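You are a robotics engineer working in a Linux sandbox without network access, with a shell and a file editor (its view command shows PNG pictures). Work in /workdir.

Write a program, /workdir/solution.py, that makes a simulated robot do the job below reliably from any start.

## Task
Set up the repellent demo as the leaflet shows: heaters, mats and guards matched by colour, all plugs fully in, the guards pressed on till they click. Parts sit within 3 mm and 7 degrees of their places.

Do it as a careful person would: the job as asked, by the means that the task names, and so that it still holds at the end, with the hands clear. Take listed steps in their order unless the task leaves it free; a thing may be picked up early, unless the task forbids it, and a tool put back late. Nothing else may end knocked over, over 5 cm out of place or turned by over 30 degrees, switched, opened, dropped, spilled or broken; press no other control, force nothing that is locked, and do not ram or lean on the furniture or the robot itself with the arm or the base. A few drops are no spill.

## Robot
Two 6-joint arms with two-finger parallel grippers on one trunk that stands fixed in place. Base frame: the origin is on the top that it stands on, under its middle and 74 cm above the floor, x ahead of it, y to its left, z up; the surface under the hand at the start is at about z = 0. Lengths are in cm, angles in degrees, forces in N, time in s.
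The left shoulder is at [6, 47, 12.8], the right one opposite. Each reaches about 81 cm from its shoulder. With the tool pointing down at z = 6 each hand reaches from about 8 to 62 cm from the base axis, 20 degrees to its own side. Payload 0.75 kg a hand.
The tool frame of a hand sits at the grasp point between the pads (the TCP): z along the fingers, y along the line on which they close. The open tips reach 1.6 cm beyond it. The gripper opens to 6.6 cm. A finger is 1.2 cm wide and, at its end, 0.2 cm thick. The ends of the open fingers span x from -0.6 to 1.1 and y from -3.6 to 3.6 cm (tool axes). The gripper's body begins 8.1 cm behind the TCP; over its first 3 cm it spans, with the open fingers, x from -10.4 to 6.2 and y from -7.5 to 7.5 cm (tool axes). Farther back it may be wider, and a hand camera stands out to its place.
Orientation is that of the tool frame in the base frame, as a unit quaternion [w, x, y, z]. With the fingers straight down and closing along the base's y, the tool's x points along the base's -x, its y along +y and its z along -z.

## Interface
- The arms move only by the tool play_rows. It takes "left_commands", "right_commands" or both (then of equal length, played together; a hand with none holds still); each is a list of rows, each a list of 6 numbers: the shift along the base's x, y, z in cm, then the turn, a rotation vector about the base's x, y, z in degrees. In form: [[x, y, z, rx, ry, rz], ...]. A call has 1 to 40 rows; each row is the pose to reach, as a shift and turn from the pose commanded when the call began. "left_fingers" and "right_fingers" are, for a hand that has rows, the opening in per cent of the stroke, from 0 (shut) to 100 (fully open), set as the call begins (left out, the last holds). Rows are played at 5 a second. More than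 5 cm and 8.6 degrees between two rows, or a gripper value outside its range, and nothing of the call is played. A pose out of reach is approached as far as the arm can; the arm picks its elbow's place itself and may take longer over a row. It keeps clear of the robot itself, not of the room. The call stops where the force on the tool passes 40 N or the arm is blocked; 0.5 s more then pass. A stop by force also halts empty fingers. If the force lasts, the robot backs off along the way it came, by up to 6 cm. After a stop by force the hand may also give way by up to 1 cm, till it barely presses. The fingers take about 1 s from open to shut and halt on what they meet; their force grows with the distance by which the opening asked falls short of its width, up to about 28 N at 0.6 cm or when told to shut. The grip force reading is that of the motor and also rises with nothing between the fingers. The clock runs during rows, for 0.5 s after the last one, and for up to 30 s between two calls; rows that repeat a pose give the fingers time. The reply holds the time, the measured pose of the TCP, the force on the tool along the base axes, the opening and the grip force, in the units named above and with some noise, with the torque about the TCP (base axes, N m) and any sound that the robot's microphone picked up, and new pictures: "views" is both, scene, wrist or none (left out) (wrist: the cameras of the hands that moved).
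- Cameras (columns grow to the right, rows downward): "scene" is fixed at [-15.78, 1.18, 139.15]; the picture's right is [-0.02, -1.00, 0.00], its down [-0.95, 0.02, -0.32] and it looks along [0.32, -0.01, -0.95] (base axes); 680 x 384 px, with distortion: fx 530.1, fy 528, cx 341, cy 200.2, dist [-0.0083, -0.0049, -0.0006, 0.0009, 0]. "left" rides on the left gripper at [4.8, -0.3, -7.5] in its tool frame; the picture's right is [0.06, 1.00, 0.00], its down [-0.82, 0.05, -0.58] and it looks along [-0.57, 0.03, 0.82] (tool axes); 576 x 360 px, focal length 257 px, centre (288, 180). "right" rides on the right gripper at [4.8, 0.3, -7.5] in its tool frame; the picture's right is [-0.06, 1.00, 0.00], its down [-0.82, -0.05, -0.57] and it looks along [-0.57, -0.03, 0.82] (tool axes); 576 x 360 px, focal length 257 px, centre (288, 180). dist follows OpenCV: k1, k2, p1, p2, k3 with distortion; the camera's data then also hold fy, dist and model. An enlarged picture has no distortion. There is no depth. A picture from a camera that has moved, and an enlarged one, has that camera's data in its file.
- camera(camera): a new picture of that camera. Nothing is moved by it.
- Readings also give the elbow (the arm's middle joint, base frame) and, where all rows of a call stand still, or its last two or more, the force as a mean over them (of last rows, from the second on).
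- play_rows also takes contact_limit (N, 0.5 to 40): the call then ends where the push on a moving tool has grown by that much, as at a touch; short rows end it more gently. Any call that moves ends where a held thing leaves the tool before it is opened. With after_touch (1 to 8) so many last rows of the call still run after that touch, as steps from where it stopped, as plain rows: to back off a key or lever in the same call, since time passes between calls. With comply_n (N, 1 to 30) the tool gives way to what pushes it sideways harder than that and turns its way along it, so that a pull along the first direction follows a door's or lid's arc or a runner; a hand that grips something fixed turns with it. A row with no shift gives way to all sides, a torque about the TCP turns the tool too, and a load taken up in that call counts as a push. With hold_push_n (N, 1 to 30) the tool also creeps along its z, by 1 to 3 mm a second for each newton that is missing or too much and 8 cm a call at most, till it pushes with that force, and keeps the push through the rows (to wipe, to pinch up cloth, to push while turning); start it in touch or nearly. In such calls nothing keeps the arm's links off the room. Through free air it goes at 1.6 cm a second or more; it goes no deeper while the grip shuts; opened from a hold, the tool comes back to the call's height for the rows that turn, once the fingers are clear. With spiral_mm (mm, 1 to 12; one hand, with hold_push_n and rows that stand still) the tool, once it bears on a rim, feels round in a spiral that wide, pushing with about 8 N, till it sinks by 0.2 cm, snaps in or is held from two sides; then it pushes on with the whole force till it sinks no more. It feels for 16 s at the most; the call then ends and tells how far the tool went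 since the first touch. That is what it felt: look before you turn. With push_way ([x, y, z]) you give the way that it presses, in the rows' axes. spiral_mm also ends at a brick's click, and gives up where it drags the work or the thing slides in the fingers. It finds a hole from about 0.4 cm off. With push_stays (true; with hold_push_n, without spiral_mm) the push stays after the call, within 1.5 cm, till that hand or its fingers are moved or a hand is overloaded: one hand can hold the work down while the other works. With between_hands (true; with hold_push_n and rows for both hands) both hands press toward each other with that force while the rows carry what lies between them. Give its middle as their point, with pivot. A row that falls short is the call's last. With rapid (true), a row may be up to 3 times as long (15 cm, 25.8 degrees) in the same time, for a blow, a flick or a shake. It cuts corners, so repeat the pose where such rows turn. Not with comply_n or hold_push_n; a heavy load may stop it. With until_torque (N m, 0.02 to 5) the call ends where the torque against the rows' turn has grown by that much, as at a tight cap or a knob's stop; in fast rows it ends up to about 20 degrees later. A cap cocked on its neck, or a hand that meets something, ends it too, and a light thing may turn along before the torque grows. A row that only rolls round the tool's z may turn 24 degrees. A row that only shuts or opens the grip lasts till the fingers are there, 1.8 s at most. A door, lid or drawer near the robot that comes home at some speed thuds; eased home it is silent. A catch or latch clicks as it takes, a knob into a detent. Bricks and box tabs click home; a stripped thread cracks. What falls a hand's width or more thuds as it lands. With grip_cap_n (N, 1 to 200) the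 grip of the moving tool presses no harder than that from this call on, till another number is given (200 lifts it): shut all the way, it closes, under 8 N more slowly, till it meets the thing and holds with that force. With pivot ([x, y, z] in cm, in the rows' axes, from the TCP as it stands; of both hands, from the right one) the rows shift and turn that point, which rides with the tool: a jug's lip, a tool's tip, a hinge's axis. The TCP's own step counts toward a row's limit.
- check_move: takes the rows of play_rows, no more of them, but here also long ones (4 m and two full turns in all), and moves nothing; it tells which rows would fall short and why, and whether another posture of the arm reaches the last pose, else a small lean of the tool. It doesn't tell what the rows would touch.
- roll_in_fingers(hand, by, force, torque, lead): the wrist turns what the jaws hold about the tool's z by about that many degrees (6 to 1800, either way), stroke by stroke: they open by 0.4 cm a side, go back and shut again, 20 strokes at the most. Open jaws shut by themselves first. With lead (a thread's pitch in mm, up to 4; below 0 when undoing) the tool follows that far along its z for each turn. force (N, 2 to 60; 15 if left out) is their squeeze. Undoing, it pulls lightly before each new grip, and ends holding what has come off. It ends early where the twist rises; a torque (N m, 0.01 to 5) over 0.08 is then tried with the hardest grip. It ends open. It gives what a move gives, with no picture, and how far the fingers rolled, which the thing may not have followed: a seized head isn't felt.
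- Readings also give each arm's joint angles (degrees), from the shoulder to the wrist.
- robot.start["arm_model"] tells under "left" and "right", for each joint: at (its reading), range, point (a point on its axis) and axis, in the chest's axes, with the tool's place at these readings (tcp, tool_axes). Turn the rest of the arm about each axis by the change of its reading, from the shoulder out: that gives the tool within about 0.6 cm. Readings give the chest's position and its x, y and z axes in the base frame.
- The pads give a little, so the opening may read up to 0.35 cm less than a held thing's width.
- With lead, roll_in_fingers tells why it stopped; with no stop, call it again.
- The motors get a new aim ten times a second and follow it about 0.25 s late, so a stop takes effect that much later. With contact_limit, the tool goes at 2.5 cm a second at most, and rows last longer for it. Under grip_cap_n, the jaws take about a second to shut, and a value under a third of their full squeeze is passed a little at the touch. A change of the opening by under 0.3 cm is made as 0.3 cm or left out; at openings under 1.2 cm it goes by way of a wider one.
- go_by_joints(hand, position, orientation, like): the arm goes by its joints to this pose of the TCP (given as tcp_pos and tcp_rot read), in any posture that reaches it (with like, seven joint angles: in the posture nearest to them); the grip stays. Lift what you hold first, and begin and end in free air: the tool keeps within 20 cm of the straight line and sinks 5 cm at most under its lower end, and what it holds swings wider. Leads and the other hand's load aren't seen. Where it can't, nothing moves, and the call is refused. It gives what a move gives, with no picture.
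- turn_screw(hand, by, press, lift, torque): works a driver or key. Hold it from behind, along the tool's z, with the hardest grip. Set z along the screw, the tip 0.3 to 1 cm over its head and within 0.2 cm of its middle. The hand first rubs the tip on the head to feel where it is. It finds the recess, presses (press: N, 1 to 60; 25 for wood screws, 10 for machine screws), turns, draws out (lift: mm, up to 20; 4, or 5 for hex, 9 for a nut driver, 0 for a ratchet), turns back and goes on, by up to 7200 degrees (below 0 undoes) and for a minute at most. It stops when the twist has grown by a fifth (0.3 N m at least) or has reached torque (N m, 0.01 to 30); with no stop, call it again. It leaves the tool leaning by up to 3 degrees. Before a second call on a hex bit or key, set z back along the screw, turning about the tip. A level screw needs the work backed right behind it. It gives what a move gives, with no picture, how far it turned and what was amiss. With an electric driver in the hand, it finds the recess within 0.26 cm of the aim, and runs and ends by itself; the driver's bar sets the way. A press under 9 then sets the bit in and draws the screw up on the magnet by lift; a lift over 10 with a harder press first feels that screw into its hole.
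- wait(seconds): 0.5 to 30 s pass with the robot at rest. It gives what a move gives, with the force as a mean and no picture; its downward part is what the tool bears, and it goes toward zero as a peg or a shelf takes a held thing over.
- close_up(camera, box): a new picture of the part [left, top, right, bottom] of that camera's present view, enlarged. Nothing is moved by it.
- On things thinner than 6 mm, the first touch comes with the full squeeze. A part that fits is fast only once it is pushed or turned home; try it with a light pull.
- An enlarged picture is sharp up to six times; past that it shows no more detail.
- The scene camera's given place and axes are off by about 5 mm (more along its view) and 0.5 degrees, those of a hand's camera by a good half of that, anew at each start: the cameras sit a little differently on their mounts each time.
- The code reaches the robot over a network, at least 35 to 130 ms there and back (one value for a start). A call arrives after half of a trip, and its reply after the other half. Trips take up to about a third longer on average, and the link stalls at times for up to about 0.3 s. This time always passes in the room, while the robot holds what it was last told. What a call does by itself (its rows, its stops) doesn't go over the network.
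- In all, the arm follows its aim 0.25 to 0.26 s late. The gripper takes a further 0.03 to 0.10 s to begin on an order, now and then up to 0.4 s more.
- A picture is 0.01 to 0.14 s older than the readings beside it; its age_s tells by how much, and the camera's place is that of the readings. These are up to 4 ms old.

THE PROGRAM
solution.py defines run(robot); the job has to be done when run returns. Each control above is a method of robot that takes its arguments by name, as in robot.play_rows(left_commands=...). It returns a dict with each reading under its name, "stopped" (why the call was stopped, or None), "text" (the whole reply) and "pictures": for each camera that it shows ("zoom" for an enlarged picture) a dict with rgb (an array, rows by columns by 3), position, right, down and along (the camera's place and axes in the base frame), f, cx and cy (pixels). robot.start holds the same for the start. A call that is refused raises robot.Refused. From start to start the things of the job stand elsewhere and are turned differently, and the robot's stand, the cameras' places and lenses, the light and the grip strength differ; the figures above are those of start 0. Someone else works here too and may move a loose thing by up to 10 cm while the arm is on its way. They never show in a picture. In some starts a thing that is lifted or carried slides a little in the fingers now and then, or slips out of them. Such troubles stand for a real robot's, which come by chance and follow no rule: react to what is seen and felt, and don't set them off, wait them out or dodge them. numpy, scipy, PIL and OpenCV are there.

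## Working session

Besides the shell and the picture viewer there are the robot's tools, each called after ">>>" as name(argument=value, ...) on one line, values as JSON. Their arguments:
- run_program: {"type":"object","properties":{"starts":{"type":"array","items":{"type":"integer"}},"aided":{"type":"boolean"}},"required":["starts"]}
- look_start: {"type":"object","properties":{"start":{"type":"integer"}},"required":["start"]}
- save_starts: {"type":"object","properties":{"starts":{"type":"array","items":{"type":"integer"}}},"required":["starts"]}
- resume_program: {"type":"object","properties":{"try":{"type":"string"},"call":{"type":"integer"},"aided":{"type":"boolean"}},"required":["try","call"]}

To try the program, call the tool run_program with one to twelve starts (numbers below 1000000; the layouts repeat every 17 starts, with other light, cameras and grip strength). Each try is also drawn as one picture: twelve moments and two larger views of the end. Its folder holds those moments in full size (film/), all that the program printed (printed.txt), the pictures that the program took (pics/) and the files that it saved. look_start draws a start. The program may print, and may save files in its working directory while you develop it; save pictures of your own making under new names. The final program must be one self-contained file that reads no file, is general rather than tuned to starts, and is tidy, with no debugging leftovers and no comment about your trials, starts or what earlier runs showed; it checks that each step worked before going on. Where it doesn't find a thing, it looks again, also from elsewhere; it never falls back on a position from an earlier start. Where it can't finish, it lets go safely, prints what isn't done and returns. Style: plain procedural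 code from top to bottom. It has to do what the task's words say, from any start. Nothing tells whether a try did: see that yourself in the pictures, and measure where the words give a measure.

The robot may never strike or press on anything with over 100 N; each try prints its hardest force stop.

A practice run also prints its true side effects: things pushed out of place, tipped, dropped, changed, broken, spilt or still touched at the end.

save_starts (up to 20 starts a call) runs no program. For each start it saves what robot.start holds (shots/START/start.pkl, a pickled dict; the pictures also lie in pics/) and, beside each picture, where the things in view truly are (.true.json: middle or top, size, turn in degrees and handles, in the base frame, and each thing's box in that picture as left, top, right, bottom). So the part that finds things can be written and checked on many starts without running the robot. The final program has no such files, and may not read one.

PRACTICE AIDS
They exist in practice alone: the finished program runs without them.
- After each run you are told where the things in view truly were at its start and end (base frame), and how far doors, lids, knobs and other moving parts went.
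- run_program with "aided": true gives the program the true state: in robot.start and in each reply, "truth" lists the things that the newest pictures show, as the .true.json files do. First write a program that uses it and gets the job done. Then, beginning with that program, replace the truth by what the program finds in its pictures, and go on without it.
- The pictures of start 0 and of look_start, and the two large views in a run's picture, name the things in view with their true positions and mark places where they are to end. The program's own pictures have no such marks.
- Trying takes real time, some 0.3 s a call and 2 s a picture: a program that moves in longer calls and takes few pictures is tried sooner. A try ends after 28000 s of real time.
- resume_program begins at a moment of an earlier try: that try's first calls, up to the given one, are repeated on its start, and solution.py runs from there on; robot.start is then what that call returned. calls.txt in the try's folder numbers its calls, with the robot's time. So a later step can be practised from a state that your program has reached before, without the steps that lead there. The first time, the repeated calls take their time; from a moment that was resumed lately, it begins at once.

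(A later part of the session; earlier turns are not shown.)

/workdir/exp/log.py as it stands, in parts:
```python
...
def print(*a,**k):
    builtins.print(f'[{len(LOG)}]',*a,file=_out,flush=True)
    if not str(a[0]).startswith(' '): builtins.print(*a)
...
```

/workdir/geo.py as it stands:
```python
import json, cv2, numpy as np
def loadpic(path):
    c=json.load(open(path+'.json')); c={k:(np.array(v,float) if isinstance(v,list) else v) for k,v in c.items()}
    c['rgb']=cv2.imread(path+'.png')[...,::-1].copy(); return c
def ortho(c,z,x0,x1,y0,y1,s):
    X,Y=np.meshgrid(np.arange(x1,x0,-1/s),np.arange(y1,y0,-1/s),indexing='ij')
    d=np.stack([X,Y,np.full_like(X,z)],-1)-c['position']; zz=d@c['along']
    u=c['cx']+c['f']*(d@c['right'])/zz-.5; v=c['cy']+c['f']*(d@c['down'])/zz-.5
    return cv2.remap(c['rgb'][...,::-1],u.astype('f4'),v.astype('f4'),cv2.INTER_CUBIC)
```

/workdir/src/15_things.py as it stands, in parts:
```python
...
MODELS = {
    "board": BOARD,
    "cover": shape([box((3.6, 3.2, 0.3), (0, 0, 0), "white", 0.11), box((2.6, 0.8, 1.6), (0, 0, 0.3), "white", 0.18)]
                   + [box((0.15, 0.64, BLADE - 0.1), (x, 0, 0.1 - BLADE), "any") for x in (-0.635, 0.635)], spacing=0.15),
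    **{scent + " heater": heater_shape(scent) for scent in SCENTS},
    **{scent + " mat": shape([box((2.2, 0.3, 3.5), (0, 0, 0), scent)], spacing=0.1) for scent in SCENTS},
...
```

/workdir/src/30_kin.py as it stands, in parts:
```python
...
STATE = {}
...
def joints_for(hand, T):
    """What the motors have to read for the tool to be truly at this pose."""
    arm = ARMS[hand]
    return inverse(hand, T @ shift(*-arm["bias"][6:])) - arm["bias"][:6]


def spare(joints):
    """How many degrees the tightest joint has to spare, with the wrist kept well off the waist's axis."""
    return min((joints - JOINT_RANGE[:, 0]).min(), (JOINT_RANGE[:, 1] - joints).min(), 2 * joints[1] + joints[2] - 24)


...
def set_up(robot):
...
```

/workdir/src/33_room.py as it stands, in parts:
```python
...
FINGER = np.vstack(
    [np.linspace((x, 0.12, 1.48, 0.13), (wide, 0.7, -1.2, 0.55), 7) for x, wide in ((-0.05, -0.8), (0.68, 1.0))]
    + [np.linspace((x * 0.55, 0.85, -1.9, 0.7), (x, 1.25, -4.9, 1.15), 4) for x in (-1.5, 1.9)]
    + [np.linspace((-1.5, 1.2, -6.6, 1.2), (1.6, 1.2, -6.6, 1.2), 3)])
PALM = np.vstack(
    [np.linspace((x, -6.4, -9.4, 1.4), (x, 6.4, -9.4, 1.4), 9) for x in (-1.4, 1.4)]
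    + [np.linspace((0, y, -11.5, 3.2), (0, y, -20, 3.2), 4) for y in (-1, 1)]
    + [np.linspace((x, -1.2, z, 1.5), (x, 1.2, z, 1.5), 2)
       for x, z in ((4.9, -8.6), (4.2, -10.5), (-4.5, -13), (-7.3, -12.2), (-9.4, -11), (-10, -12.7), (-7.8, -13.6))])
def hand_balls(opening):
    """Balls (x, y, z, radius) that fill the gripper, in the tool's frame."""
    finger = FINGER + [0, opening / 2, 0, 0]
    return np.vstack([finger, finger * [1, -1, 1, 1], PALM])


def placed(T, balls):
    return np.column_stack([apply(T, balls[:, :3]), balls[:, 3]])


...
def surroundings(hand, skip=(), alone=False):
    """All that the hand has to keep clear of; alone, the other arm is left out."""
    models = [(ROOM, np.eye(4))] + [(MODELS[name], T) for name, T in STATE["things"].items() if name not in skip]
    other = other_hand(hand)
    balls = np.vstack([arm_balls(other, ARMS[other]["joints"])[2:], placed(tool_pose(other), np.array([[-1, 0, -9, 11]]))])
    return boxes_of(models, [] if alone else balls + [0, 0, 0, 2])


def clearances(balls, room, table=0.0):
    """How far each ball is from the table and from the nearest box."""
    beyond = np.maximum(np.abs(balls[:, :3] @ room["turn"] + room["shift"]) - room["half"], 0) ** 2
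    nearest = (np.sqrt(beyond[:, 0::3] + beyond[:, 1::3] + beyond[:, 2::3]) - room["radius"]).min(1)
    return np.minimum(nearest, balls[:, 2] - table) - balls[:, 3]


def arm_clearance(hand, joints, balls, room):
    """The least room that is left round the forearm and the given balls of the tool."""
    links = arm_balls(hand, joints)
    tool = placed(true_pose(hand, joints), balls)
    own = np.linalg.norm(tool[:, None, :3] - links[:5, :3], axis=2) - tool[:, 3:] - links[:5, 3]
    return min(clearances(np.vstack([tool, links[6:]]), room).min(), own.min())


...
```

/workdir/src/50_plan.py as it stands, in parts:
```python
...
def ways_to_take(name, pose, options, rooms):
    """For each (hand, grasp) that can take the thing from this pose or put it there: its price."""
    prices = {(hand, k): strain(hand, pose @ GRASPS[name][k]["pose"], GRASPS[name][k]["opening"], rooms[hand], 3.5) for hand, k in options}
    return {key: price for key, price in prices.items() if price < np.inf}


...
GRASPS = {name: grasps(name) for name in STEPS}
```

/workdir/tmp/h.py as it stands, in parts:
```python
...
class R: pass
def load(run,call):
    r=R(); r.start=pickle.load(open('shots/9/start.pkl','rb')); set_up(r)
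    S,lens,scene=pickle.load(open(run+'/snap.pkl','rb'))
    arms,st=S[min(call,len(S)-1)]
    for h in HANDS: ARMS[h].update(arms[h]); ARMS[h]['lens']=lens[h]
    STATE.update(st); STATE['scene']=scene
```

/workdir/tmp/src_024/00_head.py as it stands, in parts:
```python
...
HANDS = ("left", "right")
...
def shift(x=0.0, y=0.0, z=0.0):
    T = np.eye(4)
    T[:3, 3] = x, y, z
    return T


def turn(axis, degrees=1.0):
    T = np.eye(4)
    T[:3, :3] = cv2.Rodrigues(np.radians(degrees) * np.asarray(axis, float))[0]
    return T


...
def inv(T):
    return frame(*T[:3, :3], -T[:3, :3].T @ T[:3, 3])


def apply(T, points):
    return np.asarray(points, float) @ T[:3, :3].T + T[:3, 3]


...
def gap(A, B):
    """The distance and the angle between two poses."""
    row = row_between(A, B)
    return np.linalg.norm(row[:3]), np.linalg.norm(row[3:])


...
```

```bash
cd /workdir && cat src/50_plan.py src/70_run.py
```

```text
# ---------------------------------------------------------------- planning the grasps

# How far each kind of thing sinks from its first touch to its seat.
SINK = {"cover": BLADE, "heater": BLADE, "mat": 2.0, "guard": 0.8, "card": 1.7}
# How high over its seat each kind of thing is clear of what it is fitted to.
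ABOVE = {**SINK, "guard": 2.5}
# Pinches: the thing's axis that the fingers close on, its width there, the point between them,
# how far the fingertips go past that point, and a price for the less handy ones.
PINCHES = {
    "cover": [(Y, 0.8, (0, 0, 1.25), 0.4, 0), (X, 2.6, (0, 0, 1.25), 0.4, 1), (X, 3.6, (0, 0, 0.15), 0.4, 4), (Y, 3.2, (0, 0, 0.15), 0.4, 4)],
    "heater": [(Y, 5.2, (0, 0, 2), 0.8, 0), (X, 4.4, (0, 0, 2), 0.8, 0.5), (Y, 5.2, (0, 0, 1.8), -0.6, 3), (X, 4.4, (0, 0, 1.8), -0.8, 3),
               (Z, 3.4, (0, 1.7, 1.7), 0, 4), (Z, 3.4, (0, -1.7, 1.7), 0, 4)],
    "mat": [(Y, 0.3, (0, 0, 3.2), 0.35, 0)],
    "guard": [(Y, 1.8, (0, 0, 1.9), 0.45, 0), (X, 3.6, (0, 0, 1.9), 0.4, 0), (Z, 2.9, (0, 0, 1.45), 0.4, 3)],
    "card": [(Y, 0.3, (0, 0, 11.3), 0.9, 0)],
}


def kind_of(name):
    return name.split()[-1]


def on_board(name):
    """The thing's place in the board's frame."""
    kind = kind_of(name)
    if kind == "card":
        return shift(0, RAIL_Y, RAIL_TOP - SINK[kind])
    height = STRIP_TOP + (COLLAR_TOP - SINK[kind] if kind in ("mat", "guard") else 0)
    return shift(SOCKETS["spare" if kind == "cover" else name.split()[0]], 0, height)


def places(name):
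    """The poses in which the thing is in its place."""
    return [STATE["things"]["board"] @ on_board(name) @ flip for flip in FLIPS[:1 if name == "card" else 2]]


def grasps(name):
    """The ways to hold a thing, each with the tool's pose in the thing's frame."""
    itself, found = boxes_of([(MODELS[name], np.eye(4))]), []
    for (axis, width, point, past, price), pitch, roll in itertools.product(PINCHES[kind_of(name)], range(0, 360, 5), (0, 180)):
        ahead = X if axis[2] else -Z
        G = shift(*point) @ turn(axis, pitch) @ frame(np.cross(axis, ahead), axis, ahead, np.zeros(3)) @ turn(Z, roll) @ shift(-0.3, 0, past - 1.6)
        opening = min(width + (3.7 if name == "card" else 1.8), 6.6)
        sweep = np.vstack([placed(G @ shift(z=-back), hand_balls(gape)) for back, gape in ((0, width + 0.3), (0, opening), (1.5, opening))])
        if clearances(sweep, itself, -np.inf).min() > 0.05 and (past > 0.2 or pitch % 15 == 0):
            found.append({"pose": G, "width": width, "opening": opening, "price": price, "tilt": angle(G[:3, 2], -Z)})
    return found


def strain(hand, T, opening, room, rise):
    """A price for having the tool at this pose and for coming to it; infinite where that can't be done."""
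    if T[2, 2] > -0.45:
        return np.inf
    fingers, least = hand_balls(opening)[:2 * len(FINGER)], np.full(3, np.inf)
    for pose in (T, T @ shift(z=-3.5), raised(T, rise), T @ shift(z=-1.75)):
        joints = joints_for(hand, pose)
        least = np.minimum(least, [spare(joints), clearances(placed(pose, fingers), room).min(), np.inf])
        least[2] = min(least[2], arm_clearance(hand, joints, PALM, room)) if (least[:2] > (2, 0.1)).all() else 0
        if least[2] < 0.5:
            return np.inf
    failures = sum((np.array(gap(T, failed)) < (3, 22)).all() for failed in STATE["failed"])
    return (np.array([6, 0.4, 2]) / least).sum() + 4 * failures ** 2


def ways_to_take(name, pose, options, rooms):
    """For each (hand, grasp) that can take the thing from this pose or put it there: its price."""
    prices = {(hand, k): strain(hand, pose @ GRASPS[name][k]["pose"], GRASPS[name][k]["opening"], rooms[hand], 3.5) for hand, k in options}
    return {key: price for key, price in prices.items() if price < np.inf}


def ways_to_fit(name, options, rooms):
    """For each (hand, grasp) that can fit the thing to its place: its price, and the thing's pose there."""
    rise = ABOVE[kind_of(name)] + 1.4
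    found = {}
    for (hand, k), seat in itertools.product(options, places(name)):
        grasp = GRASPS[name][k]
        if grasp["tilt"] < 56:
            price = strain(hand, seat @ grasp["pose"], grasp["width"] + 1, rooms[hand], rise) + (grasp["tilt"] / 25) ** 2 + grasp["price"]
            if price < found.get((hand, k), [np.inf])[0]:
                found[hand, k] = price, seat
    return found


def stops(name):
    """Poses in which the thing may be set down on its way: on free parts of the table, or a mat in a free slot."""
    kind = kind_of(name)
    if kind == "mat":
        return [T for other in STEPS if kind_of(other) == "mat" and other not in STATE["done"] + [name] for T in places(other)]
    spots = np.array(list(itertools.product(range(12, 50, 4), range(-36, 37, 4), [9], [0])), float)
    room = surroundings("left", [name], alone=True)
    free = clearances(spots, {**room, "half": room["half"] + np.tile([0, 0, 9], len(room["radius"]))})
    chosen = []
    for spot in spots[np.argsort(np.abs(spots[:, 1]) / 12 - np.minimum(free, 8))]:
        if free[(spots == spot).all(1)][0] > 5 and all(np.linalg.norm(spot - other) > 11 for other in chosen):
            chosen.append(spot)
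    ups = {"heater": [X, -X, Y, -Y], "guard": [Z, Y, -Y], "cover": [(0, 0.78, 0.62), (0, -0.78, 0.62)], "card": []}[kind]
    return resting(name, [spot[:3] for spot in chosen[:7]], upended(ups, 30)) if ups else []


def plan(name):
    """The next move for a thing: a hand, a grasp, the pose to take it to, and whether that is its place."""
    things = STATE["things"]
    rooms = {hand: surroundings(hand, [name], alone=True) for hand in HANDS}
    options = [(hand, k) for hand in HANDS for k in range(len(GRASPS[name]))]
    takes = ways_to_take(name, things[name], options, rooms)
    fits = ways_to_fit(name, options, rooms)
    moves = [(takes[key] + fits[key][0], key, fits[key][1], True) for key in takes if key in fits]
    takes = {key: price + GRASPS[name][key[1]]["price"] for key, price in takes.items()}
    firsts, seconds = sorted(takes, key=takes.get), sorted(fits, key=lambda key: fits[key][0])
    for stop in stops(name) if takes else ():
        bar = min([move[0] for move in moves], default=np.inf) - 4
        puts = ways_to_take(name, stop, [key for key in firsts if takes[key] < bar - 2][::3], rooms)
        if puts:
            key = min(puts, key=lambda key: puts[key] + takes[key])
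            first = takes[key] + puts[key]
            onward = ways_to_take(name, stop, [key for key in seconds if first + fits[key][0] < bar][::3], rooms)
            rest = min([price + fits[key][0] for key, price in onward.items()], default=50 + abs(stop[1, 3]) + angle(stop[:3, 2], Z))
            moves.append((first + rest + 3, key, stop, False))
    if not moves:
        raise Trouble(f"there is no way to take the {name}")
    price, (hand, k), goal, final = min(moves, key=lambda move: move[0])
    STATE["price"] = price  #DBG
    return hand, GRASPS[name][k], goal, final


STEPS = ["cover", *(f"{scent} {kind}" for kind in ("heater", "mat", "guard") for scent in SCENTS), "card"]
GRASPS = {name: grasps(name) for name in STEPS}

# ---------------------------------------------------------------- the job

def spare_place(hand):
    """A pose in which the held thing can be left."""
    arm = ARMS[hand]
    name, room = arm["load"], surroundings(hand, alone=True)
    poses = [arm["origin"]] + stops(name)
    prices = [strain(hand, T @ inv(arm["grip"]), arm["grasp"]["opening"], room, 3.5) for T in poses]
    return poses[np.argmin(prices)]


def back_off(hand):
    """Take a hand that is low, or that holds something, up and out of touch."""
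    arm, tool = ARMS[hand], tool_pose(hand)
    if arm["load"] and not holding(hand):
        arm["load"] = None
    if tool[2, 3] < 15 or arm["load"]:
        back = tool @ shift(z=-4)
        glide(hand, stand_off(hand, tool, [raised(tool, 4), back] if arm["load"] else [back, raised(tool, 4)]), 0.4)


def clear_hands():
    """Put down whatever is held, and take both arms out of the way."""
    for hand in HANDS:
        back_off(hand)
    for hand in HANDS:
        if ARMS[hand]["load"]:
            park(other_hand(hand))
            set_down(hand, spare_place(hand))
    for hand in HANDS:
        make_room(hand)


def attempt(step, *arguments):
    """Do a step, and after each mishap clear the hands and begin it anew; tells whether it was done."""
    STATE.update(clicked=False, failed=[])
    for count in range(7):
        STATE["tried"] = np.eye(4)
        try:
            if count:
                clear_hands()
            step(*arguments)
            return True
        except (Trouble, STATE["robot"].Refused) as trouble:
            print(f"Trouble: {trouble}.")
            STATE["failed"].append(STATE["tried"])
    return False


def run(robot):
    set_up(robot)
    if attempt(calibrate) and attempt(survey):
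        for name in STEPS:
            if not attempt(place, name):
                break
    attempt(clear_hands)
    missing = [name for name in STEPS if name not in STATE["done"]]
    print("Not in place: " + ", ".join(missing) + "." if missing else "The demo is set up.")
```

```bash
cd /workdir && cat src/60_handle.py
```

```text
# ---------------------------------------------------------------- handling

TIP = np.array([0.3, 0, 1.6])
# Where a thing is pinched, in the tool's frame, and how far it may shift and turn there.
PINCH, PINCH_SLACK = shift(0.3, 0, 1.1), (0.2, 0.1, 0.2, 0.5, 3, 0.5)
CLICKING = ("cover", "heater", "guard")
# Where the shut fingers can press on a thing, in its own frame.
TOPS = {"cover": (0, 0, 1.9), "heater": (0, 1.4, HEATER_TOP), "guard": (0, 0, 2.9)}


def refit(model, starts, views, slack, others, reach=16, about=np.eye(4)):
    """The best fit of a model near one of the given poses."""
    fits = [fit(model, start, views, slack, (10, 5, 3), others, T, about)
            for T in starts for start in [T] + [slide(model, T, view, reach, others) for view in views]]
    return max(fits, key=worth)


def confirm(hand, name):
    """Look at a thing that lies before the hand, and correct its pose."""
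    things = STATE["things"]
    view = look(hand, apply(things[name], outer_points(name)), 40)
    slack = (0.4, 0.4, 0.4, 0.2, 0.2, 2) if things[name][2, 2] > 0.999 else (0.4, 0.4, 0.4, 1, 1, 1)
    middle = shift(*MODELS[name]["boxes"][0]["middle"])
    reach = int(min(36, 0.8 * view["focal"][0] / gap(view["pose"], things[name] @ middle)[0]))
    found = refit(MODELS[name], [things[name]], [view], slack, occluders(name), reach, middle)
    print("   confirm", view["id"], round(found["share"], 2), row_between(things[name], found["pose"]))  #DBG
    if found["share"] < 0.5 or found["count"] < 12:
        raise Trouble(f"the {name} is not where it was")
    things[name] = found["pose"]


def holding(hand):
    """Whether the fingers still have what they took."""
    arm = ARMS[hand]
    return bool(arm["load"]) and arm["opening"] > arm["grasp"]["width"] - min(0.6, 0.75 * arm["grasp"]["width"])


def check_hold(hand):
    if not holding(hand):
        raise Trouble(f"the {ARMS[hand]['load']} slipped out of the fingers")


def squared(grip, grasp):
    """A thing's pose in the tool's frame, set midway between the pads and flat against them."""
    return inv(grasp["pose"] @ pose_of(six_of(inv(grip @ grasp["pose"])) * [1, 0, 1, 0, 1, 0]))


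def take(hand, name, grasp):
    """Pick a thing up."""
    arm, things = ARMS[hand], STATE["things"]
    make_room(hand)
    set_fingers(hand, grasp["opening"])
    before = things[name] @ grasp["pose"] @ shift(z=-3.5)
    travel(hand, stand_off(hand, before, [before @ shift(z=-3.5), raised(before, 3)]))
    confirm(hand, name)
    glide(hand, things[name] @ grasp["pose"] @ shift(z=-3.5))
    confirm(hand, name)
    goal = things[name] @ grasp["pose"]
    for back, within in ((2.5, 0.2), (0.7, 0.15)):
        glide(hand, goal @ shift(z=-back))
        settle(hand, goal @ shift(z=-back), TIP, within, 3)
    settle(hand, goal, TIP)
    print("   at grasp", miss_at(hand, goal, TIP), arm["force"])  #DBG
    if np.linalg.norm(miss_at(hand, goal, TIP)[:3]) > 0.5:
        raise Trouble(f"the fingers met something on their way to the {name}")
    play(hand, [arm["aim"]] * 8, 0)
    print("   closed", arm["opening"], miss_at(hand, goal, TIP), arm["force"])  #DBG
    if abs(arm["opening"] - grasp["width"] + 0.1) > min(0.45, grasp["width"] / 2):
        set_fingers(hand, grasp["opening"])
        raise Trouble(f"the {name} was not gripped as planned")
    arm.update(load=name, grasp=grasp, origin=things[name], grip=squared(inv(tool_pose(hand)) @ things.pop(name), grasp))
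    for height in (0.8, 2, 3.5):
        glide(hand, raised(goal, height), 0.3)
    print("   lifted", arm["opening"], arm["force"])  #DBG
    check_hold(hand)


def insight(name, pose, view):
    """What a view tells about a thing's pose, as an inverse covariance; the camera's own place is not quite sure."""
    slope = visible_edges(MODELS[name], pose, view, occluders(name))["slope"]
    sharpness = 16 * slope.T @ slope / (len(slope) + 30)
    return sharpness @ np.linalg.inv(np.eye(6) + np.diag([0.04, 0.04, 0.04, 0.3, 0.3, 0.3]) ** 2 @ sharpness)


def post_watch(hand, views):
    """Bring the other hand to where its camera adds most to the views of the held thing's foot; tells whether it got there."""
    arm, watcher, tool = ARMS[hand], other_hand(hand), tool_pose(hand)
    name, pose = arm["load"], tool @ arm["grip"]
    points = outer_points(name)
    feet = np.array([np.r_[axis, np.radians(np.cross(p, axis))] for p in points[points[:, 2] < points[:, 2].min() + 0.01] for axis in (X, Y)])
    known = stiffness_of(PINCH_SLACK, inv(arm["grip"]) @ PINCH) + sum(insight(name, pose, view) for view in views)
    palm, spot, choices = boxes_of([], placed(tool, PALM)), pose[:3, 3] + Z, []
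    for T in [T for distance in (20, 27, 35) for T in viewpoints(watcher, spot, distance, (38, 53, 68), (-40, 0, 40))]:
        view = view_from(watcher, T)
        view["blind"] = view["blind"].copy()
        mask_fingers(view, tool, arm["opening"])
        eye = view["pose"][:3, 3]
        new = all(angle(eye - spot, earlier["pose"][:3, 3] - spot) > 30 for earlier in views[1:])
        if new and clearances(np.linspace([*spot, 1], [*eye, 1], 20), palm).min() > 0:
            choices.append((np.trace(feet @ np.linalg.solve(known + insight(name, pose, view), feet.T)) / len(feet), T))
    for _, T in sorted(choices, key=lambda item: item[0])[:8]:
        way = route(watcher, T, 4)
        if way:
            print("    post", round(_ ** 0.5, 3), view_from(watcher, T)["pose"][:3, 3] - spot)  #DBG
            follow(watcher, way)
            return True
    return False


def assembly():
    """The board and the heaters in it, as one shape."""
    boxes, patches = list(BOARD["boxes"]), list(BOARD["patches"])
    for name in [name for name in STATE["done"] if kind_of(name) == "heater"]:
        boxes += [{**b, "middle": apply(on_board(name), b["middle"])} for b in MODELS[name]["boxes"][:2]]
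        patches += [{**p, "middle": apply(on_board(name), p["middle"])} for p in MODELS[name]["patches"]]
    return shape(boxes, patches, spacing=0.25)


def view_of_seat(camera, name, pose, seat):
    """A view of a thing at its seat, with the camera's place corrected by how it sees the board."""
    things, other = STATE["things"], other_hand(camera)
    view = look(camera, np.vstack([apply(pose, outer_points(name)), apply(seat, 5 * unit(DIRECTIONS))]), 25)
    if apply(inv(view["pose"]), tool_pose(other)[:3, 3])[2] > 12:
        mask_fingers(view, tool_pose(other), ARMS[other]["opening"])
    others = [(MODELS[thing], T) for thing, T in {**things, name: pose}.items()
              if thing != "board" and (kind_of(thing) != "heater" or thing not in STATE["done"])]
    found = refit(assembly(), [things["board"]], [view], (0.3, 0.3, 0.3, 0.4, 0.4, 0.4), others, 30, inv(things["board"]) @ seat)
    print("    host", view["id"], round(found["share"], 2), round(found["count"]), row_between(seat, found["pose"] @ inv(things["board"]) @ seat))  #DBG
    view["fix"] = things["board"] @ inv(found["pose"])
    view["pose"] = view["fix"] @ view["pose"]
    view["tools"] = {hand: tool_pose(hand) for hand in HANDS}
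    return view


def watch(hand, seat):
    """Views of the held thing over its seat, from its own hand and from up to two places of the other."""
    arm = ARMS[hand]
    views = [view_of_seat(hand, arm["load"], tool_pose(hand) @ arm["grip"], seat)]
    while len(views) < 3 and post_watch(hand, views):
        views.append(view_of_seat(other_hand(hand), arm["load"], tool_pose(hand) @ arm["grip"], seat))
    return views


def sight(hand, views, seat):
    """See how the held thing stands to its seat; gives the pose of the tool that would have it there.

    An arm at rest creeps, so each view is moved along with the tool to where that is now.
    """
    arm = ARMS[hand]
    check_hold(hand)
    name, grip = arm["load"], squared(arm["grip"], arm["grasp"])
    tool, pinch = views[0]["fix"] @ tool_pose(hand), inv(grip) @ PINCH
    views = [{**view, "pose": tool @ inv(views[0]["fix"] @ view["tools"][hand]) @ view["pose"]} for view in views]
    found = refit(MODELS[name], [tool @ shift(y=aside) @ grip for aside in (-0.13, 0, 0.13)], views, PINCH_SLACK, occluders(name), 16, pinch)
    if found["share"] < 0.66:
        slid = [tool @ PINCH @ turn(Y, degrees) @ shift(z=out) @ inv(pinch) for degrees in range(-24, 25, 8) for out in (-0.5, 0, 0.5)]
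        other = refit(MODELS[name], slid, views, PINCH_SLACK, occluders(name), 24, pinch)
        found = other if worth(other) > worth(found) + 0.08 else found
    print("    held", round(found["share"], 2), round(found["count"]), "slid", six_of(inv(tool @ PINCH) @ found["pose"] @ pinch), "off", row_between(seat, found["pose"]))  #DBG
    STATE.setdefault("dbg", []).append((name, "board", [(v["id"], v["pose"]) for v in views], found["pose"], STATE["things"]["board"]))  #DBG
    if found["share"] > 0.4:
        arm["grip"] = inv(tool) @ found["pose"]
    return inv(views[0]["fix"]) @ seat @ inv(arm["grip"])


def lower(hand, goal, point, guided):
    """Go down in small steps till something resists, and give the height that is left over the goal.

    Under the height from which the thing is guided by its seat, the tool is no longer steered sideways.
    """
    for _ in range(40):
        miss = miss_at(hand, goal, point)
        if miss[2] > 1 or ARMS[hand]["force"][2] > TOUCH:
            break
        nudge(hand, np.r_[0.3 * miss[:2] * (-miss[2] > guided), -0.15, 0, 0, 0], point)
        print("     lower", miss_at(hand, goal, point), ARMS[hand]["force"])  #DBG
    return -miss_at(hand, goal, point)[2]


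def ease(hand, point):
    """Take the pressure off what the tool bears on."""
    for _ in range(8):
        if ARMS[hand]["force"][2] > 5:
            bear(hand, point, 1)


def push(hand, point, most):
    """Press down, harder and harder up to a force, till a click is heard; then ease off."""
    start, force = apply(tool_pose(hand), point), TOUCH
    for _ in range(16):
        sunk = (start - apply(tool_pose(hand), point))[2]
        if STATE["clicked"] or sunk > 1.2 or ARMS[hand]["force"][2] > most - 1:
            break
        force = min(max(force, ARMS[hand]["force"][2]) + 4, most + 1)
        reply = bear(hand, point, force)
        print("     push", round(force), round(sunk, 2), ARMS[hand]["force"], reply.get("heard"))  #DBG
        if reply["stopped"]:
            break
    ease(hand, point)


def let_go(hand):
    """Open the fingers and back away from the thing."""
    arm = ARMS[hand]
    STATE["things"][arm["load"]] = tool_pose(hand) @ arm["grip"]
    arm["load"] = None
    play(hand, [arm["aim"]] * 5, min(arm["grasp"]["width"] + 1.2, 6.6))
    glide(hand, raised(tool_pose(hand) @ shift(z=-1.2), 2.4), 0.4)


def set_down(hand, pose):
    """Put the held thing on the table."""
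    goal = pose @ inv(ARMS[hand]["grip"])
    travel(hand, stand_off(hand, raised(goal, 3.5), [raised(goal, 5)]), 0.7)
    check_hold(hand)
    glide(hand, raised(goal, 1.8))
    settle(hand, raised(goal, 1.0), TIP, 0.15)
    lower(hand, goal, TIP, 0.3)
    check_hold(hand)
    let_go(hand)


def enter(hand, goal, point):
    """Lower the held thing into its seat, trying round about where it meets the rim; tells whether it went in."""
    arm = ARMS[hand]
    kind = kind_of(arm["load"])
    settle(hand, raised(goal, ABOVE[kind] + 0.8), point, 0.15)
    first = RANDOM.uniform(0, 360)
    for count, aside in enumerate((0, 0, 0.1, 0.1, 0.13, 0.16, 0.2)):
        aim = shift(*apply(turn(Z, first + 137.5 * count), aside * X)) @ goal
        hover(hand, raised(aim, SINK[kind] + 0.45), point)
        clear = arm["aim"]
        if lower(hand, aim, point, SINK[kind] - 0.2) < SINK[kind] - 0.4 or STATE["clicked"]:
            return True
        print("  blocked", arm["load"], miss_at(hand, goal, point))  #DBG
        check(hand, play(hand, [raised(clear, height) for height in (0, 0.5, 0)]))
    return False


def insert(hand, seat):
    """Fit the held thing into a seat on the board and let go of it; gives the cameras that see it."""
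    arm = ARMS[hand]
    name = arm["load"]
    kind, goal = kind_of(name), seat @ inv(arm["grip"])
    over = raised(goal, ABOVE[kind] + 1.4)
    travel(hand, stand_off(hand, over, [raised(over, 1.8), raised(over, 1)]), 0.7)
    for _ in range(3):
        check_hold(hand)
        glide(hand, raised(goal, ABOVE[kind] + 1.4))
        views = watch(hand, seat)
        cameras = [hand, other_hand(hand)][:len(views)]
        goal = sight(hand, views, seat)
        point = apply(arm["grip"], outer_points(name)[:, 2].min() * Z)
        if enter(hand, goal, point):
            goal = sight(hand, [view_of_seat(camera, name, tool_pose(hand) @ arm["grip"], seat) for camera in cameras], seat)
            miss = miss_at(hand, goal, point)
            if STATE["clicked"] or (-miss[2] < SINK[kind] - 0.35 and np.linalg.norm(miss[:2]) < 0.4 and np.linalg.norm(miss[3:]) < 7):
                push(hand, point, HARDEST if kind in CLICKING else TOUCH + 4)
                let_go(hand)
                return cameras
        print("  not in", name)  #DBG
        ease(hand, point)
        glide(hand, raised(tool_pose(hand), max(ABOVE[kind] + 0.7 + miss_at(hand, goal, point)[2], 0.5)), 0.3)
    raise Trouble(f"the {name} doesn't go in")


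def press(name, seat):
    """Press a thing home with the shut fingers; gives the camera that sees it."""
    rooms = {hand: surroundings(hand, [name], alone=True) for hand in HANDS}
    choices = [(hand, lean, seat @ flip @ shift(*TOPS[kind_of(name)]) @ turn(Z, yaw) @ turn(Y, 180 - lean) @ shift(*-TIP))
               for hand in HANDS for flip in FLIPS[:2] for yaw in range(0, 360, 30) for lean in range(-45, 46, 15)]
    prices = [strain(hand, T, 0, rooms[hand], 3.5) + (lean / 15) ** 2 for hand, lean, T in choices]
    if min(prices) == np.inf:
        raise Trouble(f"there is no way to press the {name}")
    hand, _, goal = choices[np.argmin(prices)]
    make_room(hand)
    set_fingers(hand, 0)
    travel(hand, stand_off(hand, raised(goal, 3.5), [raised(goal, 5)]))
    glide(hand, raised(goal, 2))
    goal = inv(view_of_seat(hand, name, seat, seat)["fix"]) @ goal
    settle(hand, raised(goal, 0.8), TIP, 0.12)
    lower(hand, goal, TIP, 0.2)
    push(hand, TIP, HARDEST + 2)
    glide(hand, raised(tool_pose(hand), 3.5), 0.4)
    return [hand]


def height_in_seat(name, seat, cameras):
    """How far a thing that has been let go of is seen to stand above its seat."""
    views = [view_of_seat(camera, name, seat, seat) for camera in cameras]
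    found = refit(MODELS[name], [seat, raised(seat, 0.6)], views, (0.1, 0.1, 0.3, 1.5, 1.5, 1.5), occluders(name))
    off = row_between(seat, found["pose"])
    print("  seated", name, round(found["share"], 2), off, STATE["clicked"])  #DBG
    STATE.setdefault("dbg", []).append((name, "board", [(v["id"], v["pose"]) for v in views], found["pose"], STATE["things"]["board"]))  #DBG
    if found["share"] < 0.45 or np.linalg.norm(off[:2]) > 0.4 or np.linalg.norm(off[3:]) > 7:
        raise Trouble(f"the {name} is not seen in its seat")
    STATE["things"][name] = raised(seat, max(off[2], 0))
    return off[2]


def bring(name):
    """Take a thing to its place, by way of other places where it has to be gripped anew.

    Gives its pose there and the cameras that see it.
    """
    for _ in range(4):
        hand = locate(name)
        for seat in places(name):
            if (np.array(gap(seat, STATE["things"][name])) < (0.5, 8)).all():
                return seat, [hand]
        hand, grasp, goal, final = plan(name)
        print(" plan", name, hand, "width", grasp["width"], "tilt", round(grasp["tilt"]), "final", final, round(STATE["price"], 1), "call", len(LOG))  #DBG
        STATE["tried"] = STATE["things"][name] @ grasp["pose"]
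        take(hand, name, grasp)
        STATE["tried"] = goal @ grasp["pose"]
        if final:
            return goal, insert(hand, goal)
        (insert if kind_of(name) == "mat" else set_down)(hand, goal)
    raise Trouble(f"the {name} could not be brought within reach of its place")


def place(name):
    """Fit a thing to the board, and make sure by ear or by eye that it is fully in."""
    seat, cameras = bring(name)
    if not STATE["clicked"]:
        height = height_in_seat(name, seat, cameras)
        if kind_of(name) in CLICKING:
            print("no click", name)  #DBG
            cameras = press(name, seat)
            height = 0 if STATE["clicked"] else height_in_seat(name, seat, cameras)
        if height > (0.08 if kind_of(name) in CLICKING else 0.25):
            raise Trouble(f"the {name} is not fully in")
    STATE["things"][name] = seat
    STATE["done"].append(name)
```

```bash
cd /workdir && cat tmp/t23.py; cat tmp/h.py; cat exp/log.py; cat tmp/t21.py; ls runs | tail -30; df -h /workdir | tail -1
```

```text
exec(open('tmp/h.py').read())
r=R(); r.start=pickle.load(open('shots/0/start.pkl','rb')); set_up(r)
for run in sorted(glob.glob('runs/02[56]_*'))[int(sys.argv[1])::2]:
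    V=views(run); n=int(run[-2:]); tb=V[-1]['things'].get('board',shift(32,0)@turn(Z,-90))
    if n==56: tb=shift(32,0)@turn(Z,-90)
    out=[]
    for d in [V[2]]+[d for d in V if 'unseen' in d['things'] and d['pic']['rgb'] is not None and abs(d['pic']['f']-257)<25 and d['pose'][2,3]>36]:
        v=getview(d); raw=camera_pose(d['pic']); 
        if d is not V[2] and in_sight(v,project(v,apply(tb,BOARD['point']))).mean()<.8: continue
        v['pose']=raw; f=search_board(v)
        g=place_board(v,f['pose'],True)
        out.append(f"{f['share']:.2f}>{g['share']:.2f}/{g['count']:.0f}:{gap(level(g['pose'],0),tb)[0]:.1f}")
    print(n,' '.join(out),flush=True)
from dev import *
class R: pass
def load(run,call):
    r=R(); r.start=pickle.load(open('shots/9/start.pkl','rb')); set_up(r)
    S,lens,scene=pickle.load(open(run+'/snap.pkl','rb'))
    arms,st=S[min(call,len(S)-1)]
    for h in HANDS: ARMS[h].update(arms[h]); ARMS[h]['lens']=lens[h]
    STATE.update(st); STATE['scene']=scene

import pickle, time, builtins, copy
LOG=[]; VIEWS=[]; SNAP=[]; _out=open('trace.txt','w')
def print(*a,**k):
    builtins.print(f'[{len(LOG)}]',*a,file=_out,flush=True)
    if not str(a[0]).startswith(' '): builtins.print(*a)
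class Logged:
    def __init__(s,r): s._r=r; s.start=r.start; s.Refused=r.Refused
    def __getattr__(s,n):
        f=getattr(s._r,n)
        def g(**kw):
            SNAP.append(({h:{k:v for k,v in a.items() if k!='lens'} for h,a in ARMS.items()},{k:copy.copy(v) for k,v in STATE.items() if k not in('robot','dbg','scene')}))
            r=f(**kw); LOG.append((n,kw,{k:v for k,v in r.items() if k!='pictures'})); return r
        return g
_make_view=make_view
def make_view(picture,pose):
    v=_make_view(picture,pose); v['id']=len(VIEWS)
    VIEWS.append(dict(call=len(LOG),pic={**picture,'rgb':cv2.imencode('.jpg',picture['rgb'],[1,97])[1]},pose=pose,things=dict(STATE['things']),arms={h:dict(a) for h,a in ARMS.items()}))
    for a in VIEWS[-1]['arms'].values(): a.pop('lens',None)
    return v
np.set_printoptions(precision=2,suppress=True,linewidth=200)
_run=globals().get('main') or run
def run(robot):
    try: _run(Logged(robot))
    finally: pickle.dump(LOG,open('log.pkl','wb')); pickle.dump(VIEWS,open('views.pkl','wb')); pickle.dump(STATE.get('dbg'),open('dbg.pkl','wb')); pickle.dump((SNAP,{h:a.get('lens') for h,a in ARMS.items()},{k:v for k,v in STATE.get('scene',{}).items() if k in('focal','centre','pose','blind')}),open('snap.pkl','wb'))
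# planner on the known layouts (arg2=0) or on shaken ones
exec(open('tmp/h.py').read())
r=R(); r.start=pickle.load(open('shots/0/start.pkl','rb')); set_up(r)
part,shake=int(sys.argv[1]),int(sys.argv[2]); rng=np.random.default_rng(part+10*shake); bad=[]
for f in sorted(glob.glob('tmp/poses*.pkl'))[part::2]:
  for rep in range(max(shake,1)):
    P=pickle.load(open(f,'rb'))
    if shake:
      for name in STEPS:
        mid=apply(P[name],MODELS[name]['boxes'][0]['middle'])
        if kind_of(name) in('mat','card') or apply(P[name],outer_points(name))[:,2].min()>.4: continue
        for _ in range(50):
            T=shift(*(mid+np.r_[rng.normal(0,3,2),0]))@turn(Z,rng.uniform(0,360))@shift(*-mid)@P[name]
            room=boxes_of([(ROOM,np.eye(4))]+[(MODELS[n],Q) for n,Q in P.items() if n!=name])
            if clearances(placed(T,thing_balls(name)),room,-9).min()>1.5: P[name]=T; break
    STATE.update(things=dict(P),done=[],failed=[]); t0=time.time(); out=[]
    for name in STEPS:
        s=f"{name[:1]}{name.split()[-1][:1]}"
        for k in range(4):
            if shake and kind_of(name) in('mat','card'): final=True; STATE['things'][name]=places(name)[0]; break
            try: hand,g,goal,final=plan(name)[:4]
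            except Trouble: final=False; break
            s+=f"{g['tilt']:.0f}({STATE['price']:.0f})" if final else '+'
            STATE['things'][name]=goal
            if final: break
        if not final:
            s+='NONE'+str(STATE['things'][name][:2,3].round()); bad.append((name,dict(STATE['things']),list(STATE['done']))); STATE['things'][name]=places(name)[0]
        STATE['done'].append(name); out.append(s)
    print(f[9:11],' '.join(out if not shake else [s for s in out if 'NONE' in s or '++' in s]),f'{time.time()-t0:.0f}s',flush=True)
pickle.dump(bad,open(f'tmp/bad{shake}_{part}.pkl','wb'))
018_start36
019_start36
020_start34
020_start39
020_start40
021_start34
022_start34
022_start41
023_start34
023_start41
024_start40
025_start42
025_start43
025_start44
025_start45
025_start46
025_start47
026_start48
026_start49
026_start50
026_start51
026_start52
026_start53
026_start54
026_start55
026_start56
026_start57
026_start58
026_start59
028_start0
/dev/vda        252G  4.1G   78G   5% /
```

```bash
cd /workdir && cat > tmp/t24.py <<'E'
from dev import *
for run in sorted(glob.glob('runs/02[3-6]_*')):
    try: L=pickle.load(open(run+'/log.pkl','rb'))
    except Exception as e: continue
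    for i,(n,kw,r) in enumerate(L):
        h=r.get('heard')
        if h and h!='snap':
            print(run,i,h)
            for j in range(i-8,i+3):
                n,kw,r=L[j]
                hand='left' if 'left_commands' in kw else 'right'
                if n=='play_rows': print('   ',j,r.get('heard'),np.array(kw[hand+'_commands'][-1]).round(2),kw.get(hand+'_fingers'),r[hand+'_tcp_pos'],r[hand+'_ft_force'],r[hand+'_gripper_width'],r['stopped'])
E
./py tmp/t24.py
```

```text
runs/025_start44 470 pop
    463 None [-0.08  0.28 -0.75  0.89  0.09 -0.28] None [31.91, -11.24, 7.01] [1.7, -1.5, 12.0] 5.12 None
    464 snap [-0.05  0.45 -1.22  1.38  0.05 -0.33] None [31.9, -11.23, 6.89] [-1.0, -7.2, 12.3] 5.12 None
    465 None [-0.2  -0.8   1.59 -1.98  0.05  0.35] None [31.91, -11.23, 6.89] [2.6, 1.3, 11.8] 5.12 None
    466 None [ 0.64 -0.26  1.38 -1.53 -0.49  0.84] None [31.93, -11.23, 6.89] [-5.9, 13.4, 6.2] 5.12 None
    467 None [-0.36 -0.21  0.55 -0.48  0.31 -0.27] None [31.93, -11.23, 6.89] [-3.9, 11.6, 3.8] 5.12 None
    468 None [0. 0. 0. 0. 0. 0.] 96.96969696969697 [31.97, -11.19, 6.83] [-0.6, 1.7, -0.8] 6.42 None
    469 None [0.1  3.26 1.55 0.74 0.47 0.33] None [31.5, -8.63, 5.97] [17.3, -34.4, -12.7] 6.54 None
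    470 pop [ -9.56  66.85  19.32  23.2   42.43 118.28] None [31.41, -8.66, 6.35] [0.9, -1.3, 0.4] 6.42 stopped in row 2 (left hand): the force on the tool passed its limit at 44 N (the readings are from after the stop); the commanded pose is now the measured one
    471 None [ -13.41  -36.29    4.63  -24.24  -12.33 -106.2 ] None [22.18, -58.41, 26.72] [4.4, -2.2, 4.7] 6.57 None
    472 snap [ -9.42  67.04  19.81  23.27  41.35 117.92] None [22.56, 58.2, 27.28] [5.0, 1.6, 3.3] 6.42 None
runs/025_start47 391 pop
    384 None [-0.01  0.43 -0.95  1.21  0.1  -0.32] None [32.72, -11.08, 7.71] [2.1, -2.8, 12.9] 5.1 None
    385 snap [-0.04  0.37 -1.14  1.25  0.07 -0.26] None [32.71, -11.06, 7.6] [5.2, -9.2, 15.2] 5.12 None
    386 None [ 0.6  -0.5   1.71 -2.06 -0.6   0.98] None [32.73, -11.05, 7.6] [-3.7, 6.2, 11.7] 5.12 None
    387 None [-0.02 -0.31  1.14 -1.18 -0.    0.15] None [32.74, -11.05, 7.6] [-5.6, 8.1, 5.3] 5.12 None
    388 None [-0.31 -0.15  0.41 -0.34  0.26 -0.28] None [32.74, -11.05, 7.61] [-3.1, 9.9, 2.4] 5.12 None
    389 None [0. 0. 0. 0. 0. 0.] 96.96969696969697 [32.76, -11.05, 7.62] [-1.7, 1.0, 0.3] 6.41 None
    390 None [-0.05  3.26  1.63  0.53  0.4   0.19] None [32.53, -8.33, 6.85] [14.9, -30.8, -10.6] 6.41 None
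    391 pop [-10.6   66.55  18.42  22.78  44.91 118.33] None [32.3, -8.33, 6.98] [-1.6, -0.2, -1.6] 6.41 stopped in row 2 (left hand): the force on the tool passed its limit at 58 N (the readings are from after the stop); the commanded pose is now the measured one
    392 None [ -13.63  -37.67    2.77  -31.83   -5.08 -105.11] None [21.91, -58.52, 26.49] [2.6, -2.5, 4.1] 6.61 None
    393 snap [-10.33  66.71  19.17  22.22  44.1  119.04] None [22.46, 58.04, 27.4] [3.7, 2.5, 3.6] 6.41 None
runs/026_start55 349 pop
    341 None [-0.33  0.38 -0.87  1.23  0.   -0.61] None [27.03, -4.6, 5.83] [-0.3, 0.7, 14.0] 5.11 None
    342 None [-0.15  0.37 -0.9   1.23 -0.04 -0.31] None [27.03, -4.54, 5.84] [2.9, -4.9, 14.4] 5.11 None
    343 snap [ 0.01  0.38 -0.91  1.21 -0.08 -0.04] None [27.06, -4.54, 5.73] [3.3, -11.7, 16.8] 5.11 None
    344 None [ 0.34 -0.66  1.4  -1.97  0.04  0.69] None [27.06, -4.55, 5.72] [-2.1, 6.0, 20.5] 5.11 None
    345 None [ 0.1  -0.3   0.9  -1.15  0.02  0.16] None [27.05, -4.56, 5.73] [-2.2, 4.3, 14.5] 5.11 None
    346 None [ 0.04 -0.34  0.97 -1.26  0.05  0.1 ] None [27.04, -4.57, 5.72] [-3.3, 8.5, 5.8] 5.11 None
    347 None [-0.05 -0.07  0.38 -0.43  0.01 -0.12] None [27.04, -4.57, 5.72] [-1.9, 8.4, 8.7] 5.11 None
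    348 None [ 0.16 -0.17  0.81 -0.99 -0.03  0.19] None [27.03, -4.58, 5.73] [-1.9, 2.6, 1.2] 5.11 None
    349 pop [0. 0. 0. 0. 0. 0.] 96.96969696969697 [27.02, -4.69, 5.93] [-0.9, 2.6, 0.4] 6.4 None
    350 None [ 0.21  1.3   4.02 -0.48 -0.28  0.54] None [27.12, -3.79, 8.88] [4.1, -6.2, -3.2] 6.4 None
    351 None [-14.47 -47.67   3.48   9.62  -9.66 167.86] None [21.94, -58.37, 26.83] [4.9, -1.8, 4.1] 6.4 None
```

```bash
cd /workdir && cat > tmp/t25.py <<'E'
exec(open('tmp/h.py').read())
r=R(); r.start=pickle.load(open('shots/0/start.pkl','rb')); set_up(r)
bad=[b for k in (0,1) for b in pickle.load(open(f'tmp/bad0_{k}.pkl','rb'))]
for name,things,done in bad:
    STATE.update(things=things,done=done,failed=[])
    T=things[name]; print(name,T.round(2)); print({n:P[:3,3].round(1) for n,P in things.items() if gap(P,T)[0]<25})
    mid=shift(*apply(T,MODELS[name]['boxes'][0]['middle']))
    rooms={hand: surroundings(hand, [name], alone=True) for hand in HANDS}
    options=[(hand, k) for hand in HANDS for k in range(len(GRASPS[name]))]
    for deg in (0,-5,5,-8,8,-12,12,-16,16,-22,22):
        P=mid@turn(Z,deg)@inv(mid)@T
        w=ways_to_take(name,P,options,rooms)
        print(deg,len(w),[(k[0],GRASPS[name][k[1]]['width'],round(p,1),joints_for(k[0],P@GRASPS[name][k[1]]['pose']).round()) for k,p in sorted(w.items(),key=lambda i:i[1])[:2]])
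    hand='left' if T[1,3]>0 else 'right'
    rows=[]
    for g in GRASPS[name]:
        G=T@g['pose']
        if G[2,2]<-.45:
            q=joints_for(hand,G)
            rows.append((round(spare(q),1),round(clearances(placed(G,hand_balls(g['opening'])[:2*len(FINGER)]),rooms[hand]).min(),2),round(arm_clearance(hand,q,PALM,rooms[hand]),2),g['width'],q.round()))
    for row in sorted(rows,key=lambda r:-min(r[0]/4,r[1]*5,r[2]))[:14]: print(row)
E
./py tmp/t25.py; ls runs/026_start55 runs/026_start55/film | head -40
```

```text
iris guard [[  0.26  -0.01  -0.97  19.78]
 [  0.97   0.     0.26 -48.13]
 [  0.    -1.     0.01   0.8 ]
 [  0.     0.     0.     1.  ]]
{'mat holder': array([ 33., -46.,   0.]), 'card': array([ 36.3, -47.3,   0.4]), 'iris guard': array([ 19.8, -48.1,   0.8])}
0 0 []
-5 0 []
5 0 []
-8 0 []
8 0 []
-12 0 []
12 0 []
-16 0 []
16 0 []
-22 0 []
22 0 []
(np.float64(-5.5), np.float64(-0.62), np.float64(-1.96), 3.6, array([ -10.,   25.,  125.,    4.,   80., -178.]))
(np.float64(35.9), np.float64(-0.62), np.float64(-3.08), 3.6, array([-10.,  34., 120.,   4.,  86.,   2.]))
(np.float64(-4.0), np.float64(-0.63), np.float64(2.12), 3.6, array([  -9.,    8.,  135.,    3.,   68., -176.]))
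(np.float64(-4.5), np.float64(-0.63), np.float64(2.04), 3.6, array([  -9.,   12.,  132.,    4.,   71., -176.]))
(np.float64(-4.9), np.float64(-0.63), np.float64(1.2), 3.6, array([  -9.,   17.,  130.,    4.,   74., -177.]))
(np.float64(-5.2), np.float64(-0.63), np.float64(-0.12), 3.6, array([ -10.,   21.,  127.,    4.,   77., -177.]))
(np.float64(23.6), np.float64(-0.64), np.float64(0.8), 3.6, array([ -8.,   0., 139.,   3.,  61.,   5.]))
(np.float64(38.8), np.float64(-0.64), np.float64(-2.56), 3.6, array([-10.,  26., 124.,   4.,  80.,   2.]))
(np.float64(26.2), np.float64(-0.65), np.float64(0.51), 3.6, array([ -8.,   5., 137.,   3.,  64.,   4.]))
(np.float64(28.9), np.float64(-0.65), np.float64(-0.14), 3.6, array([ -9.,   9., 134.,   3.,  67.,   4.]))
(np.float64(34.0), np.float64(-0.65), np.float64(-1.08), 3.6, array([ -9.,  18., 129.,   4.,  73.,   3.]))
(np.float64(36.4), np.float64(-0.65), np.float64(-1.5), 3.6, array([-10.,  22., 127.,   4.,  77.,   3.]))
(np.float64(31.5), np.float64(-0.66), np.float64(-0.67), 3.6, array([ -9.,  14., 132.,   4.,  70.,   3.]))
(np.float64(-3.3), np.float64(-0.67), np.float64(0.89), 3.6, array([  -8.,    3.,  138.,    3.,   64., -175.]))
runs/026_start55:
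calls.txt
dbg.pkl
film
film.png
log.pkl
pics
printed.txt
snap.pkl
solution.py
trace.txt
views.pkl

runs/026_start55/film:
00_0s.png
01_45s.png
02_95s.png
03_150s.png
04_228s.png
05_320s.png
06_445s.png
07_607s.png
08_838s.png
09_980s.png
10_1148s.png
11_1310s.png
```

```bash
cd /workdir && cat exp/self.py; ls -t tmp/*.py | head; ls runs/028_start0; cat runs/026_start55/printed.txt | cut -c1-250 | head -30; python3 -c "
import json,glob
for f in sorted(glob.glob('shots/*/pics/000_scene.true.json')):
    d=json.load(open(f)); n=int(f.split('/')[1])
    if n%17==4:
        for t in (d if isinstance(d,list) else d.get('things',d)):
            if 'guard' in str(t)[:60]: print(n,str(t)[:220])
"
```

```text
def main(robot):
    set_up(robot); STATE["things"]["unseen"]=np.eye(4)
    for hand in HANDS: park(hand)
    out=[]; rng=np.random.default_rng(1)
    while len(out)<900:
        hand=HANDS[len(out)%2]; sh=ARMS[hand]["shoulder"]; side=np.sign(sh[1])
        r=rng.uniform(9,27); a=-side*rng.uniform(-40,105)
        p=np.r_[sh[:2]+r*np.array([np.cos(np.radians(a)),np.sin(np.radians(a))]),rng.uniform(1.5,9)]
        T=shift(*p)@turn(Z,rng.uniform(0,360))@turn(Y,180-62*rng.uniform(0,1)**.7)@turn(Z,rng.uniform(0,360))
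        q=inverse(hand,T)
        if (q<[-170,-88,26,-170,10,-172]).any() or (q>[170,77,165,170,123,172]).any(): continue
        if placed(T,hand_balls(6.6))[:,2].min()<0: continue
        q0=aimed(hand); mid=np.r_[q[0],10,85,q[3:]]
        qs=np.vstack([np.linspace(q0,mid,5)[1:],mid+(q-mid)*np.linspace(0,1,31)[1:,None]**.6])
        try: rep=robot.check_move(**{hand+"_commands":[row_between(ARMS[hand]["aim"],forward(hand,j)).tolist() for j in qs]})["text"]
        except robot.Refused as e: rep="REFUSED "+str(e)
        out.append((hand,qs,rep))
    pickle.dump(out,open("self.pkl","wb"))
tmp/t25.py
tmp/t24.py
tmp/t23.py
tmp/t21.py
tmp/t22.py
tmp/t20.py
tmp/t19.py
tmp/t18.py
tmp/t17.py
tmp/t16.py
calls.txt
dbg.pkl
film
film.png
log.pkl
pics
printed.txt
self.pkl
snap.pkl
solution.py
trace.txt
views.pkl
Trouble: there is no way to take the iris guard.
Trouble: there is no way to take the iris guard.
Trouble: there is no way to take the iris guard.
Trouble: there is no way to take the iris guard.
Trouble: there is no way to take the iris guard.
Trouble: there is no way to take the iris guard.
Trouble: there is no way to take the iris guard.
Not in place: iris guard, rose guard, card.
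106 {'name': 'lemon guard', 'centre': [8.0, -30.7, 0.9], 'size': [3.6, 1.8, 2.9], 'yaw': 163.0, 'tilt': 90, 'foot_top_z': [0.0, 1.8], 'box': [436, 179, 449, 191]}
106 {'name': 'iris guard', 'centre': [18.9, -47.5, 0.9], 'size': [3.6, 1.8, 2.9], 'yaw': -104.0, 'tilt': 90, 'foot_top_z': [0.0, 1.8], 'box': [432, 142, 445, 153]}
106 {'name': 'rose guard', 'centre': [13.9, -20.6, 0.9], 'size': [3.6, 1.8, 2.9], 'yaw': 124.0, 'tilt': 90, 'foot_top_z': [0.0, 1.8], 'box': [410, 189, 420, 200]}
4 {'name': 'lemon guard', 'centre': [8.0, -30.7, 0.9], 'size': [3.6, 1.8, 2.9], 'yaw': 163.0, 'tilt': 90, 'foot_top_z': [0.0, 1.8], 'box': [458, 196, 475, 211]}
4 {'name': 'iris guard', 'centre': [18.9, -47.5, 0.9], 'size': [3.6, 1.8, 2.9], 'yaw': -104.0, 'tilt': 90, 'foot_top_z': [0.0, 1.8], 'box': [457, 155, 472, 167]}
4 {'name': 'rose guard', 'centre': [13.9, -20.6, 0.9], 'size': [3.6, 1.8, 2.9], 'yaw': 124.0, 'tilt': 90, 'foot_top_z': [0.0, 1.8], 'box': [423, 204, 435, 219]}
```

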